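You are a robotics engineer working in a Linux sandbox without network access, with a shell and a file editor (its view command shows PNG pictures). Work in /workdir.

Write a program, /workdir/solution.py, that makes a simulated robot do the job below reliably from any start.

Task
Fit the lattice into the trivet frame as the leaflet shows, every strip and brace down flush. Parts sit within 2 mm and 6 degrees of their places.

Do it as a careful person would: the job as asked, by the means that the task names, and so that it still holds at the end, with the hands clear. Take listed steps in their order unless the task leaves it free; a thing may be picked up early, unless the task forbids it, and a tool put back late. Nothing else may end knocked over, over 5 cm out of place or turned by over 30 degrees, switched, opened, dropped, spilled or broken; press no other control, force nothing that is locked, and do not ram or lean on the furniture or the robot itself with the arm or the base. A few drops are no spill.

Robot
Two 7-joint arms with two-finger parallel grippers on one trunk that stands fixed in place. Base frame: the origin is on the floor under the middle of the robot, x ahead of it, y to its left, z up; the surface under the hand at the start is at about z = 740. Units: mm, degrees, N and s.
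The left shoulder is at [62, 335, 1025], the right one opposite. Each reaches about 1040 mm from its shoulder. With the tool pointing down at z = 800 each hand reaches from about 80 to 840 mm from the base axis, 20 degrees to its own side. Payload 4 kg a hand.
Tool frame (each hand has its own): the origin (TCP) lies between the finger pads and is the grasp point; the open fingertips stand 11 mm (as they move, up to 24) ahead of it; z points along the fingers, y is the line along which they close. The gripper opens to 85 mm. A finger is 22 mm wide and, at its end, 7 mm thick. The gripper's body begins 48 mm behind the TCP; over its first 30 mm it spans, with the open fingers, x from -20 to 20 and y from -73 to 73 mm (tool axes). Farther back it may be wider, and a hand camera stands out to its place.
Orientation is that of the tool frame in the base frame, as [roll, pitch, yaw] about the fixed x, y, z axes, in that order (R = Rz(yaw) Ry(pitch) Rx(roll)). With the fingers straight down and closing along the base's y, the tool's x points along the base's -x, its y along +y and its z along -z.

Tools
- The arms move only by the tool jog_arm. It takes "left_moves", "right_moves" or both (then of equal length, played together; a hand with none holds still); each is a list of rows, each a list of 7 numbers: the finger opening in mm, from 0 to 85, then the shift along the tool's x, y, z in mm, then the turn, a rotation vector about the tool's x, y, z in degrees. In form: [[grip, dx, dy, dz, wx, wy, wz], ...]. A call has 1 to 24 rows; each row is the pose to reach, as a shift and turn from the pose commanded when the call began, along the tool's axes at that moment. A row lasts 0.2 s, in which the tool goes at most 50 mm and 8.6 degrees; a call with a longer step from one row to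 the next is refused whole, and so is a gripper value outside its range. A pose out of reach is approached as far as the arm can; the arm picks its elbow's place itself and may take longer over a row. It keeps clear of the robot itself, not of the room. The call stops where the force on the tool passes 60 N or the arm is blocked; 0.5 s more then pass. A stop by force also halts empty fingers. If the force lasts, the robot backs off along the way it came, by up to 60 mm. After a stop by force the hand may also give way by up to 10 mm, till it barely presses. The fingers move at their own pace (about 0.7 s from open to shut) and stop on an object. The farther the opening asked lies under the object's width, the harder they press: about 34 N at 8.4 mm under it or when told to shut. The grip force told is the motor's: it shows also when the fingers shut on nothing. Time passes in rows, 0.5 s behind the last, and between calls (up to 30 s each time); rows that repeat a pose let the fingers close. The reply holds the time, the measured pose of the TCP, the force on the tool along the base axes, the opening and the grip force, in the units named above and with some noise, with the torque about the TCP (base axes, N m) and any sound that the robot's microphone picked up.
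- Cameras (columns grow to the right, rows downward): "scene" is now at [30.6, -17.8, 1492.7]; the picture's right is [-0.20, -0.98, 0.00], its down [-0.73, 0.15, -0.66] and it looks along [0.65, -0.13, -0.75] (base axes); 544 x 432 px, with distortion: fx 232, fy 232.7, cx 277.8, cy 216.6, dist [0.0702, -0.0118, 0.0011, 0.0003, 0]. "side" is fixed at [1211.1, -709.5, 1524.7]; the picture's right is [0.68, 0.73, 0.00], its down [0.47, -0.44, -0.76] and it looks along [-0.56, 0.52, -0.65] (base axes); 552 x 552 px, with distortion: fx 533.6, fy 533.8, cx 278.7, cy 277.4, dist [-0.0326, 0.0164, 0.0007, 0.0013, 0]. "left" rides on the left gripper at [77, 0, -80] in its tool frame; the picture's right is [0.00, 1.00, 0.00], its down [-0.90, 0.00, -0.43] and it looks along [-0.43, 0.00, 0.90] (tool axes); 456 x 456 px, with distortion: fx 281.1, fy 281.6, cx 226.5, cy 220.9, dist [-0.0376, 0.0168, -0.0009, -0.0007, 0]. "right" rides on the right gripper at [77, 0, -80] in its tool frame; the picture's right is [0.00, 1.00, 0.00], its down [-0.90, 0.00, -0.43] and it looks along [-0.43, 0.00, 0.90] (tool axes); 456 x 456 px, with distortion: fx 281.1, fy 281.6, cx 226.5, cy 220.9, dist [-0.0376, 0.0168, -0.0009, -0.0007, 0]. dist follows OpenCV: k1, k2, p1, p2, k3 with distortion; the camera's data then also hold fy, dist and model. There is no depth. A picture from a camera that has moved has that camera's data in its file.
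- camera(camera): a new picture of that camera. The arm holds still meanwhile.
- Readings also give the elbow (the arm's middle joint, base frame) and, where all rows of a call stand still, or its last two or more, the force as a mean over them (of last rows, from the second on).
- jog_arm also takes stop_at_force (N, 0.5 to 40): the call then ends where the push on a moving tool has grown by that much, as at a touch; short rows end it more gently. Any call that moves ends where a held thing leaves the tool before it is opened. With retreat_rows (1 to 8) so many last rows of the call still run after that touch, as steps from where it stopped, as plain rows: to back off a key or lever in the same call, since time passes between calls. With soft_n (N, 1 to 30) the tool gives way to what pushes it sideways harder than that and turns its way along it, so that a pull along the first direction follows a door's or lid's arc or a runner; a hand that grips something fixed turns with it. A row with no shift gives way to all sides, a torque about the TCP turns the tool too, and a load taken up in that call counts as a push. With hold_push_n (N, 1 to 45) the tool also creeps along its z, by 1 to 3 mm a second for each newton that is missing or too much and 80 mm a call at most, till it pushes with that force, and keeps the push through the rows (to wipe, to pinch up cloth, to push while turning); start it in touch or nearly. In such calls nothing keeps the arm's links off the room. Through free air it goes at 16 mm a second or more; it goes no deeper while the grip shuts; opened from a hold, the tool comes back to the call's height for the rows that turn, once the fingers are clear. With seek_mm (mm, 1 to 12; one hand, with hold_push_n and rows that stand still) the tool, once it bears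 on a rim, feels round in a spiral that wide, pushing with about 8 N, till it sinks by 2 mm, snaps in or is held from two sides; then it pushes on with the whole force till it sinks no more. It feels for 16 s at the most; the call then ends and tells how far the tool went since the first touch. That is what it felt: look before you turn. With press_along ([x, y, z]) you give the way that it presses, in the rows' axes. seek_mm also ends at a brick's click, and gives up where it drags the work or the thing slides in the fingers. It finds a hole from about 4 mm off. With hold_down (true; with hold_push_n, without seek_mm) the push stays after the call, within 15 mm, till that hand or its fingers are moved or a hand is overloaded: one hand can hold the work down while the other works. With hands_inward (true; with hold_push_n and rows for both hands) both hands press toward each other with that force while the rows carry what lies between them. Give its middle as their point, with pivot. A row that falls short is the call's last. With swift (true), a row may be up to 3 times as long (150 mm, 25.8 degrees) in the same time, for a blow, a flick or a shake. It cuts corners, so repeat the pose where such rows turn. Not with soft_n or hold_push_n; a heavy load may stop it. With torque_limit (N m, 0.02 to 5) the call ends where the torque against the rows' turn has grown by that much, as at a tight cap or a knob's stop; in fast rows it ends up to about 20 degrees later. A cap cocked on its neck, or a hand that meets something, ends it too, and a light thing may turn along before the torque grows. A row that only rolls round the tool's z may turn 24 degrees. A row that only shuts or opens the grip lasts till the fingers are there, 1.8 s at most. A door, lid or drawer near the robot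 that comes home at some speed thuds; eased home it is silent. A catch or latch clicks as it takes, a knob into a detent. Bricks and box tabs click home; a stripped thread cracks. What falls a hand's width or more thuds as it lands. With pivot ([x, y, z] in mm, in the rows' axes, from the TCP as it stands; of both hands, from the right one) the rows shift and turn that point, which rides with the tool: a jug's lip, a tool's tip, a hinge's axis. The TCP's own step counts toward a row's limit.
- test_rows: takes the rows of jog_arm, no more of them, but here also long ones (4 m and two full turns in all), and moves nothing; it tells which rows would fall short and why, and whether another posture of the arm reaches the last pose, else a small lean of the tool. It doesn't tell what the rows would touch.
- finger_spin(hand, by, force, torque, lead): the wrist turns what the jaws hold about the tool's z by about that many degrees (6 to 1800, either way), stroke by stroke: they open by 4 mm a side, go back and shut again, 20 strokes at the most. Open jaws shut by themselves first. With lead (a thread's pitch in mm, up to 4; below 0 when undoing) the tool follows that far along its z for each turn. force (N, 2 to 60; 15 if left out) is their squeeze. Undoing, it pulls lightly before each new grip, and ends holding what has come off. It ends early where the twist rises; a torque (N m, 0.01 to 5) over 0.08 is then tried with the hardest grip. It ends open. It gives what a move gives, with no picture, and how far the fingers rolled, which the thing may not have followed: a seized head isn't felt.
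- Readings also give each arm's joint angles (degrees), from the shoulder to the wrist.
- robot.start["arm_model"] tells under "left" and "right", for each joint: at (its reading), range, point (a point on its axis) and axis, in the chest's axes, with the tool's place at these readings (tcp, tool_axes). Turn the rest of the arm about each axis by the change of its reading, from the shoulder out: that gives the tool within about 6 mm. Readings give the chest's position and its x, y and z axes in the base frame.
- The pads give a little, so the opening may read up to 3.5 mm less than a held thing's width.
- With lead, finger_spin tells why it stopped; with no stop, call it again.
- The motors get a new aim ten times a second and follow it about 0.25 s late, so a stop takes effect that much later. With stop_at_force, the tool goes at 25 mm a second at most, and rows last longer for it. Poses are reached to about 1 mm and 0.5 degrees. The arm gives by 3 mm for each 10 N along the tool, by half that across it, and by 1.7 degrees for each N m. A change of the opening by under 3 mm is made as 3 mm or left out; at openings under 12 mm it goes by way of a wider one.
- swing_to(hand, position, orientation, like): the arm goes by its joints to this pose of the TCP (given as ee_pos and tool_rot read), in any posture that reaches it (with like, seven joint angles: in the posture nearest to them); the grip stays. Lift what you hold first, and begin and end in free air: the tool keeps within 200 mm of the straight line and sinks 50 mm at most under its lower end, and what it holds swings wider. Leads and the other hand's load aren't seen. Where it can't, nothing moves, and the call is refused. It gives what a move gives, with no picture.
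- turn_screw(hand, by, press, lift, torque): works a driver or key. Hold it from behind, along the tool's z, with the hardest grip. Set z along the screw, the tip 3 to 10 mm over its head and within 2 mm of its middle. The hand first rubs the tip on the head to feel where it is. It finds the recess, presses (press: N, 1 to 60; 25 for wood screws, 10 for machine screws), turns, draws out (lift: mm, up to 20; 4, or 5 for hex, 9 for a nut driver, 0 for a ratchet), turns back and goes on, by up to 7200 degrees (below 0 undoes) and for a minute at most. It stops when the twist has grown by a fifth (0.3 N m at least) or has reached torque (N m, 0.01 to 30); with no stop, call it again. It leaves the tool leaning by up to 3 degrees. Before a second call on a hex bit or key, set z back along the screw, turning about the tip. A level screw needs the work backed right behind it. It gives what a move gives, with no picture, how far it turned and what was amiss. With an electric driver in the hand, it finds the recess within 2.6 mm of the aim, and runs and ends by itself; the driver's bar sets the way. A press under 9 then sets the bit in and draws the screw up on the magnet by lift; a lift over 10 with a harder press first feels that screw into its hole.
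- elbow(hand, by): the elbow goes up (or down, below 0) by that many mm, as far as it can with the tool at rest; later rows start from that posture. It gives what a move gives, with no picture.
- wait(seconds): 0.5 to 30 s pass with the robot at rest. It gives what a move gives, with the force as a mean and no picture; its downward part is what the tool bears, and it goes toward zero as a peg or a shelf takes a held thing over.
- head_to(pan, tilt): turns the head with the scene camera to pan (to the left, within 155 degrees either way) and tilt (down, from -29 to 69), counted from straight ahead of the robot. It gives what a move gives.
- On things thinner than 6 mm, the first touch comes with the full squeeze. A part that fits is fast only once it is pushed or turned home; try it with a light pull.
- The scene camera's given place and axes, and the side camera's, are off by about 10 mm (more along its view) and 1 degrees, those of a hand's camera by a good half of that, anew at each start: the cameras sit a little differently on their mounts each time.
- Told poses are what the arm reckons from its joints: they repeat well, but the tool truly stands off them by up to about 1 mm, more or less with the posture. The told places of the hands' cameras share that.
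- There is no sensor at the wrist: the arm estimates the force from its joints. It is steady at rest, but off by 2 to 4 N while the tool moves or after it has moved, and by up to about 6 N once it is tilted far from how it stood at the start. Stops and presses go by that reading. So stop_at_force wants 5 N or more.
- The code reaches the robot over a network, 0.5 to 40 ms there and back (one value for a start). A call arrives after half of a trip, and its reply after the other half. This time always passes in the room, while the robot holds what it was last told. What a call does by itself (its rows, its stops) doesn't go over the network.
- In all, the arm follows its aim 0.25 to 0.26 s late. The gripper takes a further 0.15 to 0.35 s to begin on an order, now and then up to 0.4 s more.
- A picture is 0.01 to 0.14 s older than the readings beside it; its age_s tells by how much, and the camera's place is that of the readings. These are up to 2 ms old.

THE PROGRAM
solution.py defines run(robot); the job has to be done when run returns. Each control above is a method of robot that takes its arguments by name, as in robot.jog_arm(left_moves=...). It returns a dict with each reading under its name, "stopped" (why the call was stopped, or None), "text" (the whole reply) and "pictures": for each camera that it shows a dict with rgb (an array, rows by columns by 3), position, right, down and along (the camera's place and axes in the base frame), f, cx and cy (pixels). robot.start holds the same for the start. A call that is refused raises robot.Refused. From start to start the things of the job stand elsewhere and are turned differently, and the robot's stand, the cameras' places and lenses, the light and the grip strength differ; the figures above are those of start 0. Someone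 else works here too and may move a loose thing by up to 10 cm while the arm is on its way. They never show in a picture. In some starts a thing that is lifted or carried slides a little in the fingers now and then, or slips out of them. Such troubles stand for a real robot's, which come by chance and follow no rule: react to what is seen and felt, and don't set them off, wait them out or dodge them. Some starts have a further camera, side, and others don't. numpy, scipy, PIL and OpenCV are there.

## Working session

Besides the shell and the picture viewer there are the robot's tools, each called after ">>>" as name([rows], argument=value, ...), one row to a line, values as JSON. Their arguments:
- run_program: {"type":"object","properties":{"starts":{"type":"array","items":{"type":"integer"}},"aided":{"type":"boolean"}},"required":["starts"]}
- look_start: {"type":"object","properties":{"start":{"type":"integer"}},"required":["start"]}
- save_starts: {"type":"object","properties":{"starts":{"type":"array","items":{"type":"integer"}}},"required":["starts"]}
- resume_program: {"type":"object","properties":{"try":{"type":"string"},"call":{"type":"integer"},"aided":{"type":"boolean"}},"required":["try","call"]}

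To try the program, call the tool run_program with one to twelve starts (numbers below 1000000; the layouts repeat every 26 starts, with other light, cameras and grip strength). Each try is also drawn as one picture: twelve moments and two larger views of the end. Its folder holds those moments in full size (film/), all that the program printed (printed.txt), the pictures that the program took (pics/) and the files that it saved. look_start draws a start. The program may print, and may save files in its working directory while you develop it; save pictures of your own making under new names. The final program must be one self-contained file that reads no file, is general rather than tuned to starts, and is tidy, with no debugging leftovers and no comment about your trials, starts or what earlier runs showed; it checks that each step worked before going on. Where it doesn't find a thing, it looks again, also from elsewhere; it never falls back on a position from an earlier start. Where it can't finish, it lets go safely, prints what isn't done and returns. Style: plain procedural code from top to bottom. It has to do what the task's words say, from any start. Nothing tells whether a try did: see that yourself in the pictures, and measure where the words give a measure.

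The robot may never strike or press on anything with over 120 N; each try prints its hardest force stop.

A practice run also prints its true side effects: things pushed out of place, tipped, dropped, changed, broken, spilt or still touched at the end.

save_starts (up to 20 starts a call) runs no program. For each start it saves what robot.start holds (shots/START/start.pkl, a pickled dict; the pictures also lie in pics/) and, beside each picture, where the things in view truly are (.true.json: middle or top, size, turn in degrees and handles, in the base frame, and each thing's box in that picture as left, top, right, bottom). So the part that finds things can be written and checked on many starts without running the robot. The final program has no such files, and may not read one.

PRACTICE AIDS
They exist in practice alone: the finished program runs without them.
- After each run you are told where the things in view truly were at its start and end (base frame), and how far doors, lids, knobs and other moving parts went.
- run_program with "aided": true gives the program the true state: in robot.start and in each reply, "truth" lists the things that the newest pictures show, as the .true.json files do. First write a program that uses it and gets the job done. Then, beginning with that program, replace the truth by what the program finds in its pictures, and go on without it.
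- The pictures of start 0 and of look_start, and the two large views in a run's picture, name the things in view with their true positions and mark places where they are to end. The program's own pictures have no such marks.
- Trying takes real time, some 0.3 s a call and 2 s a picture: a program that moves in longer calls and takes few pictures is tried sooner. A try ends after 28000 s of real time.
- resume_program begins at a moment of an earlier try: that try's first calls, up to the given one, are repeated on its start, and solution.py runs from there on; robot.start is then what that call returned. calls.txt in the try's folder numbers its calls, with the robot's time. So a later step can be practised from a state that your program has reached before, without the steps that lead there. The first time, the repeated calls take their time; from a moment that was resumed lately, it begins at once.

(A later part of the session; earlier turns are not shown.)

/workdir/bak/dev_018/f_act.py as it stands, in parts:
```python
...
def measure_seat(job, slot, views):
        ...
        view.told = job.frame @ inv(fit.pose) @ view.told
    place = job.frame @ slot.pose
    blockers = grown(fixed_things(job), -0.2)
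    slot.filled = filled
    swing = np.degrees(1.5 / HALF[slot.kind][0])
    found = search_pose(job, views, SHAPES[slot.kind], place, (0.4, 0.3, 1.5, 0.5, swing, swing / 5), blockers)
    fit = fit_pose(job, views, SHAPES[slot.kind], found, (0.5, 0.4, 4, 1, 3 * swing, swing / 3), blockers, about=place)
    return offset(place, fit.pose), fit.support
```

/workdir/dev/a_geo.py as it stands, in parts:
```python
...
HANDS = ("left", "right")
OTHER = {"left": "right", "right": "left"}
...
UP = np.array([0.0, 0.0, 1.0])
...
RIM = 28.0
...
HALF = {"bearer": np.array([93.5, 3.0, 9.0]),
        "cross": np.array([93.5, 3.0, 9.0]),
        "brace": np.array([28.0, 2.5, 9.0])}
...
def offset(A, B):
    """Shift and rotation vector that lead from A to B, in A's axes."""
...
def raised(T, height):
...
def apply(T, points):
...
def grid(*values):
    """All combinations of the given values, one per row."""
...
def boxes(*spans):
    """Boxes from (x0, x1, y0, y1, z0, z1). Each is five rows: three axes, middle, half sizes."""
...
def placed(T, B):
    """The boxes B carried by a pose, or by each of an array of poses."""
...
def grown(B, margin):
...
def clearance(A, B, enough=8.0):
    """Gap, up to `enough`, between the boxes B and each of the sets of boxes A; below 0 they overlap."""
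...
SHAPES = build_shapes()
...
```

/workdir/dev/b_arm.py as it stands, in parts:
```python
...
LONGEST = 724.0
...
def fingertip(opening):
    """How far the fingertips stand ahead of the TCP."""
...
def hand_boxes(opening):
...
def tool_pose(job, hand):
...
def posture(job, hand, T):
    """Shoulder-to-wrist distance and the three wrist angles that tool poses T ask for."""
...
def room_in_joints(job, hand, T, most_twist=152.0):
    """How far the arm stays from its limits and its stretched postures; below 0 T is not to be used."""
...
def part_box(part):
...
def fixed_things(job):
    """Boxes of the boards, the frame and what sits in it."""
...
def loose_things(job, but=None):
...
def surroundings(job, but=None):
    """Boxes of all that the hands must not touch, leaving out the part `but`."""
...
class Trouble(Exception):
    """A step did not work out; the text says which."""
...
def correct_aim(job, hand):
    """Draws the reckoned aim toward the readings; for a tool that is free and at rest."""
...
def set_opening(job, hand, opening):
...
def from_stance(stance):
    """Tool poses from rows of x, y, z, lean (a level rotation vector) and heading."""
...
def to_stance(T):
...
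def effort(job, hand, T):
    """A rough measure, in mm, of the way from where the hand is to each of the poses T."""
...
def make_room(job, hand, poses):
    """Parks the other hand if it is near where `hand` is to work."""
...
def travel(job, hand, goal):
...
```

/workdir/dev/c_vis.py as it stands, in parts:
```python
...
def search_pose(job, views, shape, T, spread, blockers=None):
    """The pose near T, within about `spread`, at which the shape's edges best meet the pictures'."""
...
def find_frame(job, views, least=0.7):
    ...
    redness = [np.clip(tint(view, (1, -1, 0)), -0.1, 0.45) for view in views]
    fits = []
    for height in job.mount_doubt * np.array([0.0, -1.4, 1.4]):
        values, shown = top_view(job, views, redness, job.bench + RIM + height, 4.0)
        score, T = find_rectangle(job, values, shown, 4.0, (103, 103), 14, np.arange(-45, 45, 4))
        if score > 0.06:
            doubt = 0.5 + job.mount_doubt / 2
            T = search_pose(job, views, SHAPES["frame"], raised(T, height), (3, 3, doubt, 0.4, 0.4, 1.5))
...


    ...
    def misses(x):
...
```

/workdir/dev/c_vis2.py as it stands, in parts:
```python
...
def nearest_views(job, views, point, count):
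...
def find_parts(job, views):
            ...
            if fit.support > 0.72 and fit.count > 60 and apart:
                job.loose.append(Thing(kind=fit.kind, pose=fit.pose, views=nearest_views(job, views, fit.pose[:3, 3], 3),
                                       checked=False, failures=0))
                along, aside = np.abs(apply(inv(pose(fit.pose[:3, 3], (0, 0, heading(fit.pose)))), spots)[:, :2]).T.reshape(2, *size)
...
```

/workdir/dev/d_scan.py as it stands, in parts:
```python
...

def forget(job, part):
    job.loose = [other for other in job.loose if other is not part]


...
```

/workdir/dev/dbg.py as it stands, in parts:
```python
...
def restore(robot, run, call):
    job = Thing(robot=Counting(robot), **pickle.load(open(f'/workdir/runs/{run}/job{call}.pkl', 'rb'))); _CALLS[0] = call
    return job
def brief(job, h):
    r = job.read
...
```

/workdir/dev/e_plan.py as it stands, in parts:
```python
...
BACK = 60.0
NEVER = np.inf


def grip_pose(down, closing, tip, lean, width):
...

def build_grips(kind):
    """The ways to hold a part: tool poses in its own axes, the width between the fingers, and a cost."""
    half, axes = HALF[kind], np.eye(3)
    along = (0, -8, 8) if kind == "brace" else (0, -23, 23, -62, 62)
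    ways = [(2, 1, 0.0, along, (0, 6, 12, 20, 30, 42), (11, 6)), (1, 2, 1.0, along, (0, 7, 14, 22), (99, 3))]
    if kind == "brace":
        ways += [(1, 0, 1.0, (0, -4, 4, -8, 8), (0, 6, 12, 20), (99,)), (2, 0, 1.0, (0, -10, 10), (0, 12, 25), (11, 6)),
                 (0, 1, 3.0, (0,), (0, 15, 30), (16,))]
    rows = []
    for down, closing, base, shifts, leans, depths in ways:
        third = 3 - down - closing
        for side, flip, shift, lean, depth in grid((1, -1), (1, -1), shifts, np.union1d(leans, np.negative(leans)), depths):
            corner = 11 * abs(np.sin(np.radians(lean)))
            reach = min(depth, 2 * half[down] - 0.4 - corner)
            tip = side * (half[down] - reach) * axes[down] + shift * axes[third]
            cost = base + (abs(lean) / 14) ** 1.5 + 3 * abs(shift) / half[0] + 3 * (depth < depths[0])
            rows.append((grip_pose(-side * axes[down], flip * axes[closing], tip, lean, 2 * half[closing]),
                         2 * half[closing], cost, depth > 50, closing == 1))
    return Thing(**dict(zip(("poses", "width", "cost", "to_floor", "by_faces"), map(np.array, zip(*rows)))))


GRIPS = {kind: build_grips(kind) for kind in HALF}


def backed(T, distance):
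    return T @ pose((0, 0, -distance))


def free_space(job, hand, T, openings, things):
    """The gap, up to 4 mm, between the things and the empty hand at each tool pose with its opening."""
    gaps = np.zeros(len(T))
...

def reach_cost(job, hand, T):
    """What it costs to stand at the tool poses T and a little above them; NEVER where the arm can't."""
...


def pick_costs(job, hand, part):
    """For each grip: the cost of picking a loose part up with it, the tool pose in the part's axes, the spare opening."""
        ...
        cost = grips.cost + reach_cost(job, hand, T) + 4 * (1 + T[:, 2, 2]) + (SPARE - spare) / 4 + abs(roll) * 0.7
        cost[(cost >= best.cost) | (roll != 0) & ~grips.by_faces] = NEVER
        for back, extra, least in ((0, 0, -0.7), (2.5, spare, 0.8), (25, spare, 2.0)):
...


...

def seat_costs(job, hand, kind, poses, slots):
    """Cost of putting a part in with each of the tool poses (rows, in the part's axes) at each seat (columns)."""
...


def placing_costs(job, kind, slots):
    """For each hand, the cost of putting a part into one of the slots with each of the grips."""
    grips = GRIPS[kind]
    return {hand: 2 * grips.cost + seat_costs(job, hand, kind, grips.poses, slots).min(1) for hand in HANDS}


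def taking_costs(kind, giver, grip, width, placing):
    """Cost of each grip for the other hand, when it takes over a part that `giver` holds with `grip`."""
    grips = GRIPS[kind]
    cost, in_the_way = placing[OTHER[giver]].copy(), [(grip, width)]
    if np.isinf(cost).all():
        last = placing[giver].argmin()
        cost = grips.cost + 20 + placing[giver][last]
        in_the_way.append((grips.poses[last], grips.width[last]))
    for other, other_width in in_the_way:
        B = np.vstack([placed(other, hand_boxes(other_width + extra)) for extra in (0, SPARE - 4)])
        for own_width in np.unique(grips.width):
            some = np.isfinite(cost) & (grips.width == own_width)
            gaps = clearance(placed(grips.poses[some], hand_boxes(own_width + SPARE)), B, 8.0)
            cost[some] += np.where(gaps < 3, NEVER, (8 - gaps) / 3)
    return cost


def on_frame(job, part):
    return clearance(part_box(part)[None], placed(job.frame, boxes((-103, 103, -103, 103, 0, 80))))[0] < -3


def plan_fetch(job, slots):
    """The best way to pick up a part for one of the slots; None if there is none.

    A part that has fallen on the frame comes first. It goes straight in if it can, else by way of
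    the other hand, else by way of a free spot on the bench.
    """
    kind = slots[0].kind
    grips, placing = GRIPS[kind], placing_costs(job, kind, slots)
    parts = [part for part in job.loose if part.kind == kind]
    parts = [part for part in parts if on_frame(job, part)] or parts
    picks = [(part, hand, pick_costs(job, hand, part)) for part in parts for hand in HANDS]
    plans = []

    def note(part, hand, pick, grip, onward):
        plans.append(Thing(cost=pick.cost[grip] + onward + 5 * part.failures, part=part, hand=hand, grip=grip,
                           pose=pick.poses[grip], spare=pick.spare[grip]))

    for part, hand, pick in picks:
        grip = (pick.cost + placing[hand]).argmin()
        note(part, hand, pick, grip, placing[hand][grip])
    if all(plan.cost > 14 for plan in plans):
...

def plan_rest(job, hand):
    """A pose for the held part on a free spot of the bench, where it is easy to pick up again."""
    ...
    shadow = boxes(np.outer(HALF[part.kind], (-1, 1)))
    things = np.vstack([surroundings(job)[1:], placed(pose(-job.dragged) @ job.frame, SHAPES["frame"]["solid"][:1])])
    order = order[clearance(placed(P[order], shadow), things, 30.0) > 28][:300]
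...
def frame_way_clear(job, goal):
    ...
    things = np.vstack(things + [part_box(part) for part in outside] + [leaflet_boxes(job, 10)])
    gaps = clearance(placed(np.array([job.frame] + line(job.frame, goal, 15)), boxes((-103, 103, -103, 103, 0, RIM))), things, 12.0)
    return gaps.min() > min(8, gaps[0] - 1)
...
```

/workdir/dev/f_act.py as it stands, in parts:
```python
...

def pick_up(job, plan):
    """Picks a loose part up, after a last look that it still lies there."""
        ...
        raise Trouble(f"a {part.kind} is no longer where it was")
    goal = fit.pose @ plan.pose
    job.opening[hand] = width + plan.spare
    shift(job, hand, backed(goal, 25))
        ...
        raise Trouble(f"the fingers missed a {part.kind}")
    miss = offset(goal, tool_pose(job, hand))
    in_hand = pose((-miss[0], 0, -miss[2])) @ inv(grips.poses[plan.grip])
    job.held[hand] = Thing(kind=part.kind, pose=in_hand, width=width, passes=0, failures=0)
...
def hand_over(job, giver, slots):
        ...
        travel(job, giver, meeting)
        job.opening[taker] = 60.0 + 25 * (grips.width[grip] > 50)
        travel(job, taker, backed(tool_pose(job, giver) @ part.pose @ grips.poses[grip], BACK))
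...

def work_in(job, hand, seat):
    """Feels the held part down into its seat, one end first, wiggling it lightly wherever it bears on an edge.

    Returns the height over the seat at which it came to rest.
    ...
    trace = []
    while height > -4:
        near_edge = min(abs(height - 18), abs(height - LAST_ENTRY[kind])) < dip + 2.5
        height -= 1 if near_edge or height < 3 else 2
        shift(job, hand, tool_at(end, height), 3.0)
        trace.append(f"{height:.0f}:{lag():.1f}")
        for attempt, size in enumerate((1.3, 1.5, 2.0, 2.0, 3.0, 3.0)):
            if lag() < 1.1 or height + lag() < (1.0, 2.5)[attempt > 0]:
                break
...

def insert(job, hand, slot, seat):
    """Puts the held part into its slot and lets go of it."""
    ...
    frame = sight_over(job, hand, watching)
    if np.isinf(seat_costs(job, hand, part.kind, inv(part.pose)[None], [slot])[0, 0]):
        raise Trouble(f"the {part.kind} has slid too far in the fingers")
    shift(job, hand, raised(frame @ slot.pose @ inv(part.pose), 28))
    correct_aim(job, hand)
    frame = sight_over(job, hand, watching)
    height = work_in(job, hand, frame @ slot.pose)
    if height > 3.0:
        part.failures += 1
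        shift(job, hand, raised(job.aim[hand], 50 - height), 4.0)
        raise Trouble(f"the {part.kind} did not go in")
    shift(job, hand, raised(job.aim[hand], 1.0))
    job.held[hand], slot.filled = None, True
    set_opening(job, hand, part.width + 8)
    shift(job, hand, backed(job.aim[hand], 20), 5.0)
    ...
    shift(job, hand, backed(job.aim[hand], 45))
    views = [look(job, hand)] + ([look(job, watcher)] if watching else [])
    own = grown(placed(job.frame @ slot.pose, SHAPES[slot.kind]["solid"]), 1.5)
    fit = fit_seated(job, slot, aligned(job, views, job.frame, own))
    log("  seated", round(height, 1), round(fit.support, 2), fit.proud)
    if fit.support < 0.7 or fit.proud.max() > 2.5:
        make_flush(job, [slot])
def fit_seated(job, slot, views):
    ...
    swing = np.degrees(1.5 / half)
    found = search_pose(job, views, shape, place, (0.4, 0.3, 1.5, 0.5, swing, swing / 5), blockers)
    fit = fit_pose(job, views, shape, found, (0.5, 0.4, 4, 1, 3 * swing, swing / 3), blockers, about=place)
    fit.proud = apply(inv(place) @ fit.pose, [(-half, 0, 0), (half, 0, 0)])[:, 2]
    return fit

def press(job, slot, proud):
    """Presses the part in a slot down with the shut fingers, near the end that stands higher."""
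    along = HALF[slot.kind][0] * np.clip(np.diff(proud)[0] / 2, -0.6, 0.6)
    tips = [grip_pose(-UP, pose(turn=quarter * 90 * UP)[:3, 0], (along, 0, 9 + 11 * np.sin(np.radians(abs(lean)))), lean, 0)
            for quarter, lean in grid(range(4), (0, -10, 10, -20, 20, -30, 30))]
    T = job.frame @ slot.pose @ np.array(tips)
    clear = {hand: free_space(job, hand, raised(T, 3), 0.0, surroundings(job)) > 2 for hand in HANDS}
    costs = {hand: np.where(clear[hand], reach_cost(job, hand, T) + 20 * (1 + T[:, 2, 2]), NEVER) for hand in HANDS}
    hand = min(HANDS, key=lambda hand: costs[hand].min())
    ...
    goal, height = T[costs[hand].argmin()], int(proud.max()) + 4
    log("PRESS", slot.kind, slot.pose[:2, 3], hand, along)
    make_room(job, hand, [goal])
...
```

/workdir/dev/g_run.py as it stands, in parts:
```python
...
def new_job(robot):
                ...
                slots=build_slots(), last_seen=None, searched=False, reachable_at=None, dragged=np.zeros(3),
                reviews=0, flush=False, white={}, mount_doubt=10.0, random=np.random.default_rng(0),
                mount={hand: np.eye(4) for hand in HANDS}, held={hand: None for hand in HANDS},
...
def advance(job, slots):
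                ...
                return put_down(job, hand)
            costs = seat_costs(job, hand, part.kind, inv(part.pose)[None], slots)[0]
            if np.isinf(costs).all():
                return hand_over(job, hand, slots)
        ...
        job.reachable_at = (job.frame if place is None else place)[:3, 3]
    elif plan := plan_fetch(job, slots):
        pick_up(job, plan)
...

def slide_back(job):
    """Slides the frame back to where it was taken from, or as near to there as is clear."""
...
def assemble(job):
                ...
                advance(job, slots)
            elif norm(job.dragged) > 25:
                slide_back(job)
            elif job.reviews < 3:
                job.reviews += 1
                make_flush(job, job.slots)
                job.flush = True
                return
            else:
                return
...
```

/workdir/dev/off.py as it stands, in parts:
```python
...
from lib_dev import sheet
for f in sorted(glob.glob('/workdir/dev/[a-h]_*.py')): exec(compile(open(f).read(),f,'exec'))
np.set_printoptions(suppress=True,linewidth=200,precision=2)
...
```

```bash
cd /workdir; for s in 0 1 2 3 4 5; do grep -h -E "^(INSERT|  trace)" runs/019_start$s/log.txt | awk '/INSERT/{k=$2} /trace/{n=0; o=""; for(i=2;i<=NF;i++){ if($i ~ /^w/){n++; if ($(i-1) !~ /^w/) o=o" "$(i-1); o=o" "$i} } if(n>0) print k, o}' | tr '\n' ';' | cut -c1-900; echo; done
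```

```text
bearer  14:1.3 w0.2 9:1.4 w0.3;cross  11:1.8 w0.2 9:1.8 w0.1 6:1.6 w-0.2 4:1.1 w0.2 2:1.5 w0.7 1:1.6 w0.7 0:1.6 w1.1 -1:2.1 w2.1;cross  14:1.2 w0.0 10:1.8 w1.8 w1.7 w1.7 w0.5 8:1.6 w0.6 7:1.3 w0.6 6:1.4 w0.5 5:1.2 w0.8 1:1.8 w1.5 w1.3 0:2.3 w2.3;brace  16:1.6 w1.2 w0.1 14:1.4 w0.1;brace  14:1.4 w0.3;

bearer  18:1.1 w0.5 16:1.5 w0.4 14:1.6 w0.5 1:1.1 w0.8;bearer  15:1.4 w-0.1;bearer  16:1.1 w0.5 14:1.6 w0.0 0:1.2 w0.8;cross  4:1.2 w0.2 0:1.6 w1.2 -1:2.2 w2.2;brace  17:1.3 w0.9 16:1.8 w1.8 w0.4 15:1.3 w0.1 13:1.3 w0.1 5:1.2 w0.7 0:1.2 w0.2;brace  17:1.4 w-0.2 15:1.7 w0.7 14:1.6 w0.9 13:1.4 w0.9 9:1.9 w0.4 7:1.7 w0.6 5:1.8 w-0.1 3:1.6 w-0.1 1:1.8 w-0.3;brace  13:1.3 w0.6 11:3.3 w0.1 9:1.5 w0.2 7:2.0 w0.2 5:1.8 w0.1 3:1.1 w0.1 0:1.2 w-0.1;

bearer  13:1.6 w0.0;bearer  9:1.7 w0.3;bearer  19:1.1 w1.2 w1.1 w1.0 18:1.7 w0.2 17:1.3 w0.9 16:1.5 w1.1 w0.9 15:1.7 w0.6 14:1.5 w0.8 13:1.8 w1.0 7:1.4 w0.8 3:1.6 w0.3 1:1.4 w0.3 0:1.1 w0.8;cross  9:1.5 w0.6 8:1.6 w0.5 4:2.0 w-0.3 2:1.2 w0.0;cross  10:1.3 w0.6 6:1.6 w0.0;cross  9:1.7 w0.4 4:2.0 w0.0;brace  11:4.1 w0.5 0:1.4 w0.3;brace  17:1.2 w0.4 16:1.2 w0.0 14:1.2 w0.6;brace  1:1.4 w1.4 0:2.4 w2.2;brace  7:1.5 w0.0;

bearer  21:1.1 w0.8 15:1.6 w0.6 14:1.1 w0.7 5:1.2 w0.8 0:1.1 w1.1;cross  2:1.4 w0.3 0:1.1 w0.8;cross  5:1.4 w1.2 w1.2 w-0.7;brace  11:1.2 w0.8 5:1.5 w1.7 w1.2 w1.4 w1.2 w1.6 w1.3 0:1.7 w1.2 -1:2.2 w2.2;brace  18:1.1 w0.4 0:1.3 w1.3 -1:2.3 w2.2;

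bearer  3:1.2 w0.7;bearer  9:1.3 w0.9 0:1.4 w1.2 -1:2.1 w2.0;bearer  13:1.4 w-0.6 5:1.6 w-0.1 0:1.2 w0.0;cross  9:1.6 w-0.1;cross  15:1.1 w0.8 0:1.3 w1.0 -1:2.0 w1.9;cross  14:1.2 w0.1 12:1.6 w0.2 10:1.7 w0.7 9:1.4 w0.4 7:1.9 w0.4 5:1.2 w0.7 4:1.3 w0.5 2:1.6 w1.0 1:1.8 w1.7 w1.7 w1.7 w1.7 w1.7 w1.6;brace  16:2.0 w2.0 w-0.8 13:1.1 w-0.1 9:1.2 w-0.2 5:1.2 w0.1 0:1.4 w-0.1;brace  14:1.4 w-0.3;brace  15:1.4 w0.2;brace  16:1.3 w0.7 15:1.5 w0.9 14:1.6 w1.1 w0.9 0:1.6 w1.6;

bearer  18:1.2 w0.0 11:1.2 w0.5 7:1.1 w0.9 0:1.2 w1.2 -1:2.2 w2.2;cross  12:1.2 w0.8 7:1.2 w0.6;brace  11:4.0 w-0.1;brace  0:1.1 w1.1 -1:2.1 w1.9;brace  14:1.3 w0.7;
```

```bash
cd /workdir; export OMP_NUM_THREADS=1; cp -r dev bak/dev_019; cat > dev/ed.py <<'E'
def sub(p,a,b,new):
    p='/workdir/dev/'+p; s=open(p).read(); assert s.count(a)==1,(a,s.count(a)); i=s.index(a); j=s.index(b,i+1) if b else len(s)
    open(p,'w').write(s[:i]+new+s[j:])
def rep(p,old,new):
    p='/workdir/dev/'+p; s=open(p).read(); assert s.count(old)==1,(old,s.count(old)); open(p,'w').write(s.replace(old,new))
A,B,V,W,S,P,F,G='a_geo.py b_arm.py c_vis.py c_vis2.py d_scan.py e_plan.py f_act.py g_run.py'.split()
E
python3 - <<'E'
exec(open('dev/ed.py').read())
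sub(P,'def build_grips','GRIPS = ','''def build_grips(kind):
    """The ways to hold a part: tool poses in its own axes, the width between the fingers, and a cost.

    A way names the part's axes along which the fingers point and close. A depth of 99 means as deep as the part is.
    """
    half, axes = HALF[kind], np.eye(3)
    if kind == "brace":
        ways = [(2, 1, 0.0, (0, 3, 8, 13), (0, 6, 12, 20, 30, 42), (11, 7)),
                (1, 2, 1.0, (0, 8, 16, 21), (0, 7, 14, 22), (99, 3)),
                (0, 1, 3.0, (0,), (0, 15, 30), (16,))]
    else:
        ways = [(2, 1, 0.0, (0, 23, 62), (0, 6, 12, 20, 30, 42), (11, 7)),
                (1, 2, 1.0, (0, 23, 62), (0, 7, 14, 22), (99, 3))]
    pad, rows = np.linspace(-10, 10, 11), []
    for down, closing, base, shifts, leans, depths in ways:
        third = 3 - down - closing
        shifts, leans = (np.union1d(values, np.negative(values)) for values in (shifts, leans))
        for side, flip, shift, lean, depth in grid((1, -1), (1, -1), shifts, leans, depths):
            reach = min(depth, 2 * half[down] - 0.4 - 11 * abs(np.sin(np.radians(lean))))
            tip = side * (half[down] - reach) * axes[down] + shift * axes[third]
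            T = grip_pose(-side * axes[down], flip * axes[closing], tip, lean, 2 * half[closing])
            edge = tip + np.outer(pad, T[:3, 0])
            hold = np.mean((np.abs(edge[:, third]) < half[third] - 2) & (side * edge[:, down] < half[down] - 2.5))
            cost = base + (abs(lean) / 14) ** 1.5 + 2 * abs(shift) / half[0] + 2.5 * (depth < depths[0]) + 3 * (1 - hold)
            if hold > 0.3:
                rows.append((T, 2 * half[closing], cost, depth > 50, closing == 1))
    return Thing(**dict(zip(("poses", "width", "cost", "to_floor", "by_faces"), map(np.array, zip(*rows)))))


''')
sub(P,'def reach_cost','def pick_costs','''def reach_cost(job, hand, T, slack=0.0):
    """What it costs to stand at the tool poses T and a little above them; NEVER where the arm can't."""
    room = np.minimum(room_in_joints(job, hand, T), room_in_joints(job, hand, raised(T, 45)) + 3)
    return np.where((room > -3 * slack) & (T[..., 2, 2] < -0.55), np.maximum(0, 1 - room / 15), NEVER)


''')
rep(P,'''        cost[(cost >= best.cost)''','''        cost += 6 * np.array([job.misses.count(way) for way in zip(grips.width, grips.to_floor)])
        cost[(cost >= best.cost)''')
sub(P,'def seat_costs','def placing_costs','''def seat_costs(job, hand, kind, poses, slots, slack=0.0):
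    """Cost of putting a part in with each of the tool poses (rows, in the part's axes) at each seat (columns),
    and the height at which it has to be let go, so that the fingers stay clear of the lattice."""
    T = job.frame @ np.array([seat for _, seat in seats_of(slots)]) @ poses[:, None]
    cost = reach_cost(job, hand, T, slack) + 8 * (1 + T[..., 2, 2])
    cost[np.abs(poses[:, 1, 1]) < 0.9] = NEVER
    height, things = np.full(cost.shape, NEVER), surroundings(job)
    for level in RELEASE_HEIGHTS[kind] + (11.5,) * (kind == "brace" and slack > 0):
        some = np.isfinite(cost) & np.isinf(height)
        free = free_space(job, hand, raised(T[some], level), 2 * HALF[kind][1] + 8, things) > 0.9 - slack
        height[some] = np.where(free, level, NEVER)
    return cost + height / 2, height


''')
rep(P,'''NEVER = np.inf
''','''NEVER = np.inf
RELEASE_HEIGHTS = {"bearer": (0,), "cross": (0,), "brace": (0, 8, 10)}
''')
rep(P,'seat_costs(job, hand, kind, grips.poses, slots).min(1)','seat_costs(job, hand, kind, grips.poses, slots)[0].min(1)')
sub(P,'def taking_costs','def on_frame','''def taking_costs(kind, giver, grip, width, placing):
    """Cost of each grip for the other hand, when it takes over a part that `giver` holds with `grip`.

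    If the other hand can't put the part in, it takes it so that it can be stood on the bench.
    """
    grips = GRIPS[kind]
    cost = placing[OTHER[giver]].copy()
    if width > 10:
        cost = np.minimum(cost, np.where(grips.by_faces & (np.abs(grips.poses[:, 2, 2]) > 0.9), grips.cost + 25, NEVER))
    cost[np.argsort(cost)[160:]] = NEVER
    B = np.vstack([placed(grip, hand_boxes(width + extra)) for extra in (0, SPARE - 4)])
    for own_width in np.unique(grips.width):
        some = np.isfinite(cost) & (grips.width == own_width)
        gaps = clearance(placed(grips.poses[some], hand_boxes(own_width + SPARE)), B, 8.0)
        cost[some] += np.where(gaps < 2.5, NEVER, (8 - gaps) / 2)
    return cost


''')
sub(P,'def plan_fetch','def plan_rest','''def plan_fetch(job, slots, parts):
    """The best way to pick up one of the parts for one of the slots; None if there is none.

    It goes straight in if it can, else by way of the other hand, else by way of a free spot on the bench.
    """
    kind = slots[0].kind
    grips, placing = GRIPS[kind], placing_costs(job, kind, slots)
    picks = [(part, hand, pick_costs(job, hand, part)) for part in parts for hand in HANDS]
    plans, passing = [], {}

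    def note(part, hand, pick, grip, onward):
        plans.append(Thing(cost=pick.cost[grip] + onward, part=part, hand=hand, grip=grip,
                           pose=pick.poses[grip], spare=pick.spare[grip]))

    for part, hand, pick in picks:
        grip = (pick.cost + placing[hand]).argmin()
        note(part, hand, pick, grip, placing[hand][grip])
        note(part, hand, pick, pick.cost.argmin(), 50 - 20 * grips.by_faces[pick.cost.argmin()])
    for part, hand, pick in picks:
        for grip in np.argsort(pick.cost)[:60]:
            if pick.cost[grip] + 12 >= min(plan.cost for plan in plans):
                break
            if (hand, grip) not in passing:
                passing[hand, grip] = taking_costs(kind, hand, grips.poses[grip], grips.width[grip], placing).min()
            note(part, hand, pick, grip, 12 + passing[hand, grip])
    return min((plan for plan in plans if np.isfinite(plan.cost)), key=lambda plan: plan.cost, default=None)


def plan_touch(job, points, things):
    """Cost, hand and tool pose for the shut fingertips to bear on the first of the points and go on to the others."""
    T = np.array([grip_pose(-UP, pose(turn=turn * UP)[:3, 0], points[0], lean, 0) @ pose((11 * np.sign(lean), 0, 0))
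                  for turn, lean in grid(np.arange(0, 360, 15), np.arange(-32, 33, 8))])
    plans = []
    for hand in HANDS:
        cost = 20 * (1 + T[:, 2, 2]) + effort(job, hand, T) / 1000
        for point in points:
            there = pose(point - points[0]) @ T
            cost += reach_cost(job, hand, there)
            some = np.isfinite(cost)
            cost[some] += np.where(free_space(job, hand, raised(there[some], 2), 0.0, things) < 1.2, NEVER, 0)
        plans.append((cost.min(), hand, T[cost.argmin()]))
    return min(plans, key=lambda plan: plan[0])


def plan_nudge(job, part):
    """Hand, tool pose and shift for drawing a part over the bench to where it lies free and near; None if there is no way."""
    things, box = surroundings(job, part), grown(part_box(part), -1.5)
    moves = grid(np.arange(-105, 106, 15), np.arange(-105, 106, 15), [0])
    moves = moves[norm(moves, axis=1) > 20]
    way = np.min([clearance(placed(pose(share * moves), box), things[1:]) for share in np.linspace(0.1, 1, 10)], 0)
    room = clearance(placed(pose(moves), box), np.vstack([things[1:], placed(job.frame, FRAME_AIR)]), 28.0)
    ends = from_stance(np.c_[part.pose[:3, 3] + moves + 25 * UP, np.zeros((len(moves), 3))])
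    span = np.min([posture(job, hand, ends)[0] for hand in HANDS], 0)
    cost = norm(moves, axis=1) / 25 - room / 2 + np.maximum(0, span - LONGEST + 10) / 5 + job.random.random(len(moves))
    cost += 20 * (way < min(1.0, clearance(box[None], things[1:])[0] - 0.5))
    top = part.pose[:3, 3] + UP * np.min(HALF[part.kind] / np.maximum(np.abs(part.pose[2, :3]), 1e-3))
    for move in moves[np.argsort(cost)[:25]]:
        worth, hand, T = plan_touch(job, top + np.outer((0, 0.5, 1), move), things)
        if np.isfinite(worth):
            return hand, T, move
    return None


''')
rep(P,'''    return clearance(part_box(part)[None], placed(job.frame, boxes((-103, 103, -103, 103, 0, 80))))[0] < -3''','''    return clearance(part_box(part)[None], placed(job.frame, FRAME_AIR))[0] < -3''')
rep(P,'''NEVER = np.inf
''','''NEVER = np.inf
FRAME_AIR = boxes((-103, 103, -103, 103, 0, 80))
''')
rep(P,'15)), boxes((-103, 103, -103, 103, 0, RIM))), things','15)), FRAME_AIR), things')
rep(P,'placed(pose(-job.dragged) @ job.frame, SHAPES["frame"]["solid"][:1])','placed(pose(-job.dragged) @ job.frame, FRAME_AIR)')
# acting
sub(F,'def pick_up','    goal = fit.pose @ plan.pose','''def last_look(job, hand, part):
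    """Where a loose part lies just now; it is forgotten if it has gone from its place."""
    view = look(job, hand)
    blockers = np.vstack([grown(fixed_things(job), -0.3), loose_things(job, part)])
    level = np.abs(part.pose[2, :3]) < 0.7
    doubt = np.r_[np.where(level, 2.0, 0.3), np.where(level, 0.3, 1.5)]
    found = search_pose(job, [view], SHAPES[part.kind], part.pose, doubt, blockers)
    fit = fit_pose(job, [view], SHAPES[part.kind], found, doubt, blockers, about=part.pose)
    moved = offset(part.pose, fit.pose)
    log("  last look", view.n, round(fit.support, 2), fit.count, moved)
    job.last_seen = part.pose[:3, 3]
    if fit.support < 0.6 or norm(moved[:3]) > 5 or norm(moved[3:]) > 5:
        forget(job, part)
        raise Trouble(f"a {part.kind} is no longer where it was")
    return fit.pose


def nudge(job, part):
    """Draws a part that no grip can take to a better place, with the shut fingertips on top of it."""
    plan = plan_nudge(job, part)
    if plan is None:
        raise Trouble(f"no hand can get at a {part.kind}")
    hand, goal, move = plan
    log("NUDGE", part.kind, part.pose[:3, 3], hand, move, to_stance(goal))
    make_room(job, hand, [goal, pose(move) @ goal])
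    job.opening[hand] = 45.0
    travel(job, hand, backed(goal, BACK))
    goal = pose(last_look(job, hand, part)[:3, 3] - part.pose[:3, 3]) @ goal
    set_opening(job, hand, 0.0)
    shift(job, hand, raised(goal, 4))
    forget(job, part)
    lower_until(job, hand, 2.5, 10)
    log("  bearing", job.read[hand + "_ee_pos"][2] - goal[2, 3], brief(job, hand))
    job.last_seen = job.last_seen + move
    shift(job, hand, pose(move) @ job.aim[hand], 5.0)
    log("  drawn", job.read[hand + "_ee_pos"][2] - goal[2, 3], brief(job, hand), offset(job.aim[hand], tool_pose(job, hand)))
    shift(job, hand, raised(job.aim[hand], 8))
    shift(job, hand, backed(job.aim[hand], BACK))


def pick_up(job, plan):
    """Picks a loose part up, after a last look that it still lies there."""
    hand, part, grips = plan.hand, plan.part, GRIPS[plan.part.kind]
    width = grips.width[plan.grip]
    log("PICK", part.kind, part.pose[:3, 3], hand, round(plan.cost, 1), width, offset(np.eye(4), plan.pose), plan.spare)
    job.opening[hand] = width + 40
    above = backed(part.pose @ plan.pose, BACK)
    make_room(job, hand, [above, part.pose @ plan.pose])
    job.misses.append((width, grips.to_floor[plan.grip]))
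    travel(job, hand, above)
''')
rep(F,'''    goal = fit.pose @ plan.pose
''','''    goal = last_look(job, hand, part) @ plan.pose
''')
rep(F,'''    forget(job, part)
    job.last_seen = part.pose[:3, 3]
    if not close_on''','''    forget(job, part)
    if not close_on''')
rep(F,'''    miss = offset(goal, tool_pose(job, hand))
    in_hand''','''    job.misses.pop()
    miss = offset(goal, tool_pose(job, hand))
    in_hand''')
rep(F,'job.opening[taker] = 60.0 + 25 * (grips.width[grip] > 50)','job.opening[taker] = 60.0')
rep(F,'''def work_in(job, hand, seat):
    """Feels the held part down into its seat, one end first, wiggling it lightly wherever it bears on an edge.
''','''def work_in(job, hand, seat, lowest):
    """Feels the held part down to `lowest` over its seat, one end first, wiggling it wherever it bears on an edge.
''')
rep(F,'''    while height > -4:
        near_edge = min(abs(height - 18), abs(height - LAST_ENTRY[kind])) < dip + 2.5
        height -= 1 if near_edge or height < 3 else 2
''','''    while height > (lowest or -4):
        near_edge = min(abs(height - 18), abs(height - LAST_ENTRY[kind])) < dip + 2.5
        height -= 1 if near_edge or height < lowest + 3 else 2
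''')
rep(F,'height + lag() < (1.0, 2.5)[attempt > 0]','height + lag() < lowest + (1.0, 2.5)[attempt > 0]')
rep(F,'''    if np.isinf(seat_costs(job, hand, part.kind, inv(part.pose)[None], [slot])[0, 0]):
        raise Trouble(f"the {part.kind} has slid too far in the fingers")
    shift(job, hand, raised(frame @ slot.pose @ inv(part.pose), 28))
    correct_aim(job, hand)
    frame = sight_over(job, hand, watching)
    height = work_in(job, hand, frame @ slot.pose)
    if height > 3.0:
''','''    release_height(job, hand, slot)
    shift(job, hand, raised(frame @ slot.pose @ inv(part.pose), 28))
    correct_aim(job, hand)
    frame = sight_over(job, hand, watching)
    lowest = release_height(job, hand, slot)
    height = work_in(job, hand, frame @ slot.pose, lowest)
    if height > min(lowest + 3, 13):
''')
rep(F,'def insert(job, hand, slot, seat):','''def release_height(job, hand, slot):
    """How high over its seat the held part has to be let go, as it sits in the fingers now."""
    part = job.held[hand]
    height = seat_costs(job, hand, part.kind, inv(part.pose)[None], [slot], 1.0)[1][0, 0]
    if np.isinf(height):
        raise Trouble(f"the {part.kind} has slid too far in the fingers")
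    return height


def insert(job, hand, slot, seat):''')
rep(F,'''    shift(job, hand, raised(job.aim[hand], 1.0))
    job.held[hand], slot.filled = None, True
''','''    if lowest == 0:
        shift(job, hand, raised(job.aim[hand], 1.0))
    job.held[hand], slot.filled, job.misses = None, True, []
''')
rep(F,'''    views = [look(job, hand)] + ([look(job, watcher)] if watching else [])
    own = grown(placed(job.frame @ slot.pose, SHAPES[slot.kind]["solid"]), 1.5)
    fit = fit_seated(job, slot, aligned(job, views, job.frame, own))
    log("  seated", round(height, 1), round(fit.support, 2), fit.proud)
''','''    place = job.frame @ slot.pose
    views = [look(job, hand)]
    if watching:
        views.append(look(job, watcher))
    elif go_to_see(job, hand, part_points(part.kind, place), 170, side_directions(place, 0.8)):
        views.append(look(job, hand))
    fit = fit_seated(job, slot, aligned(job, views, job.frame, grown(placed(place, SHAPES[slot.kind]["solid"]), 1.5)))
    log("  seated", [v.n for v in views], lowest, round(height, 1), round(fit.support, 2), fit.proud)
''')
rep(F,'''    found = search_pose(job, views, shape, place, (0.4, 0.3, 1.5, 0.5, swing, swing / 5), blockers)
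    fit = fit_pose(job, views, shape, found, (0.5, 0.4, 4, 1, 3 * swing, swing / 3), blockers, about=place)
''','''    fits = []
    for height in (0, 4, 8):
        found = search_pose(job, views, shape, raised(place, height), (0.4, 0.3, 1.5, 0.5, swing, swing / 5), blockers)
        fits.append(fit_pose(job, views, shape, found, (0.5, 0.4, 4, 1, 2 * swing, swing / 3), blockers, about=raised(place, height)))
    fit = max(fits, key=lambda fit: fit.support + 0.05 * (fit is fits[0]))
''')
sub(F,'def press(','    log("PRESS"','''def press(job, slot, proud):
    """Presses the part in a slot down with the shut fingertips, near the end that stands higher."""
    along = HALF[slot.kind][0] * np.clip(np.diff(proud)[0] / 3, -0.6, 0.6)
    cost, hand, goal = plan_touch(job, apply(job.frame @ slot.pose, [(along, 0, 9)]), surroundings(job))
    if np.isinf(cost):
        raise Trouble(f"no hand can press the {slot.kind} down")
    height = int(proud.max()) + 4
''')
rep(G,'''            costs = seat_costs(job, hand, part.kind, inv(part.pose)[None], slots)[0]
''','''            costs = seat_costs(job, hand, part.kind, inv(part.pose)[None], slots, 0.6)[0][0]
''')
sub(G,'    elif plan := plan_fetch(job, slots):','def slide_back','''    else:
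        fetch(job, slots)


def fetch(job, slots):
    """Picks a part up for one of the slots, or first moves one that can't be picked up. One that lies on the frame comes first."""
    parts = [part for part in job.loose if part.kind == slots[0].kind]
    parts = [part for part in parts if on_frame(job, part)] or parts
    plan = plan_fetch(job, slots, parts)
    if plan and len(job.misses) < 3:
        pick_up(job, plan)
    elif parts:
        job.misses = job.misses[1:]
        nudge(job, plan.part if plan else parts[job.random.integers(len(parts))])
    else:
        job.searched = False
        raise Trouble(f"no {slots[0].kind} was found")


''')
rep(G,'reviews=0, flush=False,','misses=[], reviews=0, flush=False,')
rep(G,'''            elif norm(job.dragged) > 25:
                slide_back(job)
            elif job.reviews < 3:
                job.reviews += 1
                make_flush(job, job.slots)
                job.flush = True
                return
''','''            elif not job.flush and job.reviews < 3:
                job.reviews += 1
                make_flush(job, job.slots)
                job.flush = True
            elif norm(job.dragged) > 25:
                slide_back(job)
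''')
rep(W,'''job.loose.append(Thing(kind=fit.kind, pose=fit.pose, views=nearest_views(job, views, fit.pose[:3, 3], 3),
                                       checked=False, failures=0))''','''job.loose.append(Thing(kind=fit.kind, pose=fit.pose, checked=False, views=nearest_views(job, views, fit.pose[:3, 3], 3)))''')
rep('dbg.py','_CALLS[0] = call\n','_CALLS[0] = call\n    job.misses = getattr(job, "misses", [])\n')
E
bash dev/mk.sh; python3 dev/undef.py | grep -v "unused local"; cat > dev/t16.py <<'E'
exec(open('/workdir/dev/off.py').read()); exec(open('/workdir/dev/mock.py').read())
print({k:len(g.cost) for k,g in GRIPS.items()})
T=grip_pose(-UP,np.array([0,1.,0]),(0,0,0),20,0)@pose((11,0,0)); print(apply(T,[(-11,0,fingertip(0)),(11,0,fingertip(0))]))
for run,call in (('019_start2',762),('019_start4',812)):
    job=jobat(run,call); job.misses=[]; t=time.time()
    slots=next_slots(job); print(plan_fetch(job,slots,job.loose), time.time()-t)
    h,T,mv=plan_nudge(job,job.loose[0]); print(h,to_stance(T),mv,time.time()-t)
    job.loose[0].pose=pose(mv)@job.loose[0].pose
    p=plan_fetch(job,slots,job.loose); g=GRIPS['brace']; tip=lambda T,w:(apply(T,[0,0,fingertip(w)]),T[:3,2])
    print(p.cost,p.hand,tip(p.pose,18),time.time()-t)
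    c=taking_costs('brace',p.hand,p.pose,18,placing_costs(job,'brace',slots))
    for i in np.argsort(c)[:3]: print(c[i],tip(g.poses[i],5))
E
python3 dev/t16.py
```

```text
unused ['_JOB', 'build_grips', 'os', 'restore', 'run']
{'bearer': 720, 'cross': 720, 'brace': 900}
[[  0.     0.     0.  ]
 [-20.67   0.     7.52]]
namespace(cost=np.float64(56.9301774712016), part=namespace(kind='brace', pose=array([[ -0.38,  -0.  ,   0.92, 783.17],
       [  0.92,   0.  ,   0.38, 165.15],
       [ -0.  ,   1.  ,  -0.  , 742.84],
       [  0.  ,   0.  ,   0.  ,   1.  ]]), views=[], checked=True, failures=0), hand='left', grip=np.int64(616), pose=array([[  0.97,   0.  ,  -0.24, -15.12],
       [ -0.24,   0.  ,  -0.97,  24.14],
       [  0.  ,   1.  ,   0.  ,   0.  ],
       [  0.  ,   0.  ,   0.  ,   1.  ]]), spare=np.float64(7.0)) 0.4754328727722168
left [786.56 167.11 771.56   8.   -13.86  30.  ] [30. 90.  0.] 0.5498583316802979
30.451411515619256 left (array([16.  ,  0.56,  0.  ]), array([-0.24, -0.97,  0.  ])) 1.063830852508545
12.629894362099877 (array([-13.,   0.,  -2.]), array([0., 0., 1.]))
12.629894362099877 (array([-13.,   0.,  -2.]), array([0., 0., 1.]))
12.629894362099877 (array([-13.,   0.,   2.]), array([ 0.,  0., -1.]))
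None 0.19417738914489746
right [762.34 -53.88 771.22  -8.   -13.86 150.  ] [  0. -75.   0.] 0.26753687858581543
30.762912712374206 right (array([-16.  ,   0.56,   0.  ]), array([ 0.24, -0.97,  0.  ])) 0.922154426574707
13.592149573366033 (array([13.,  0., -2.]), array([-0.1 ,  0.  ,  0.99]))
13.592149573366033 (array([13.,  0.,  2.]), array([-0.1 ,  0.  , -0.99]))
14.3612771434098 (array([13.,  0.,  2.]), array([-0.1 ,  0.  , -0.99]))
```

```bash
cd /workdir; ls; ls dev; wc -l dev/[a-h]_*.py solution.py; df -h . | tail -1; free -m; nproc
```

```text
__pycache__
bak
base0.py
dev
lib_dev.py
m0.png
m1.png
m2.png
pics
runs
shots
solution.py
start0
v.png
v2.png
a_geo.py
b_arm.py
c_vis.py
c_vis2.py
d_scan.py
dbg.py
dims.py
e_plan.py
ed.py
f_act.py
g0.py
g_run.py
m1.py
mk.sh
mock.py
off.py
t1.py
t10.py
t11.py
t12.py
t13.py
t14.py
t15.py
t16.py
t2.py
t3.py
t4.py
t5.py
t6.py
t7.py
t8.py
t9.py
undef.py
x1.py
x2.py
x21.py
x3.py
x4.py
x5.py
   273 dev/a_geo.py
   271 dev/b_arm.py
   315 dev/c_vis.py
   194 dev/c_vis2.py
   190 dev/d_scan.py
   290 dev/e_plan.py
   438 dev/f_act.py
   156 dev/g_run.py
  2167 solution.py
  4294 total
/dev/vda        252G  3.3G   78G   4% /
               total        used        free      shared  buff/cache   available
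Mem:            3984         331        3570          13         313        3653
Swap:              0           0           0
2
```

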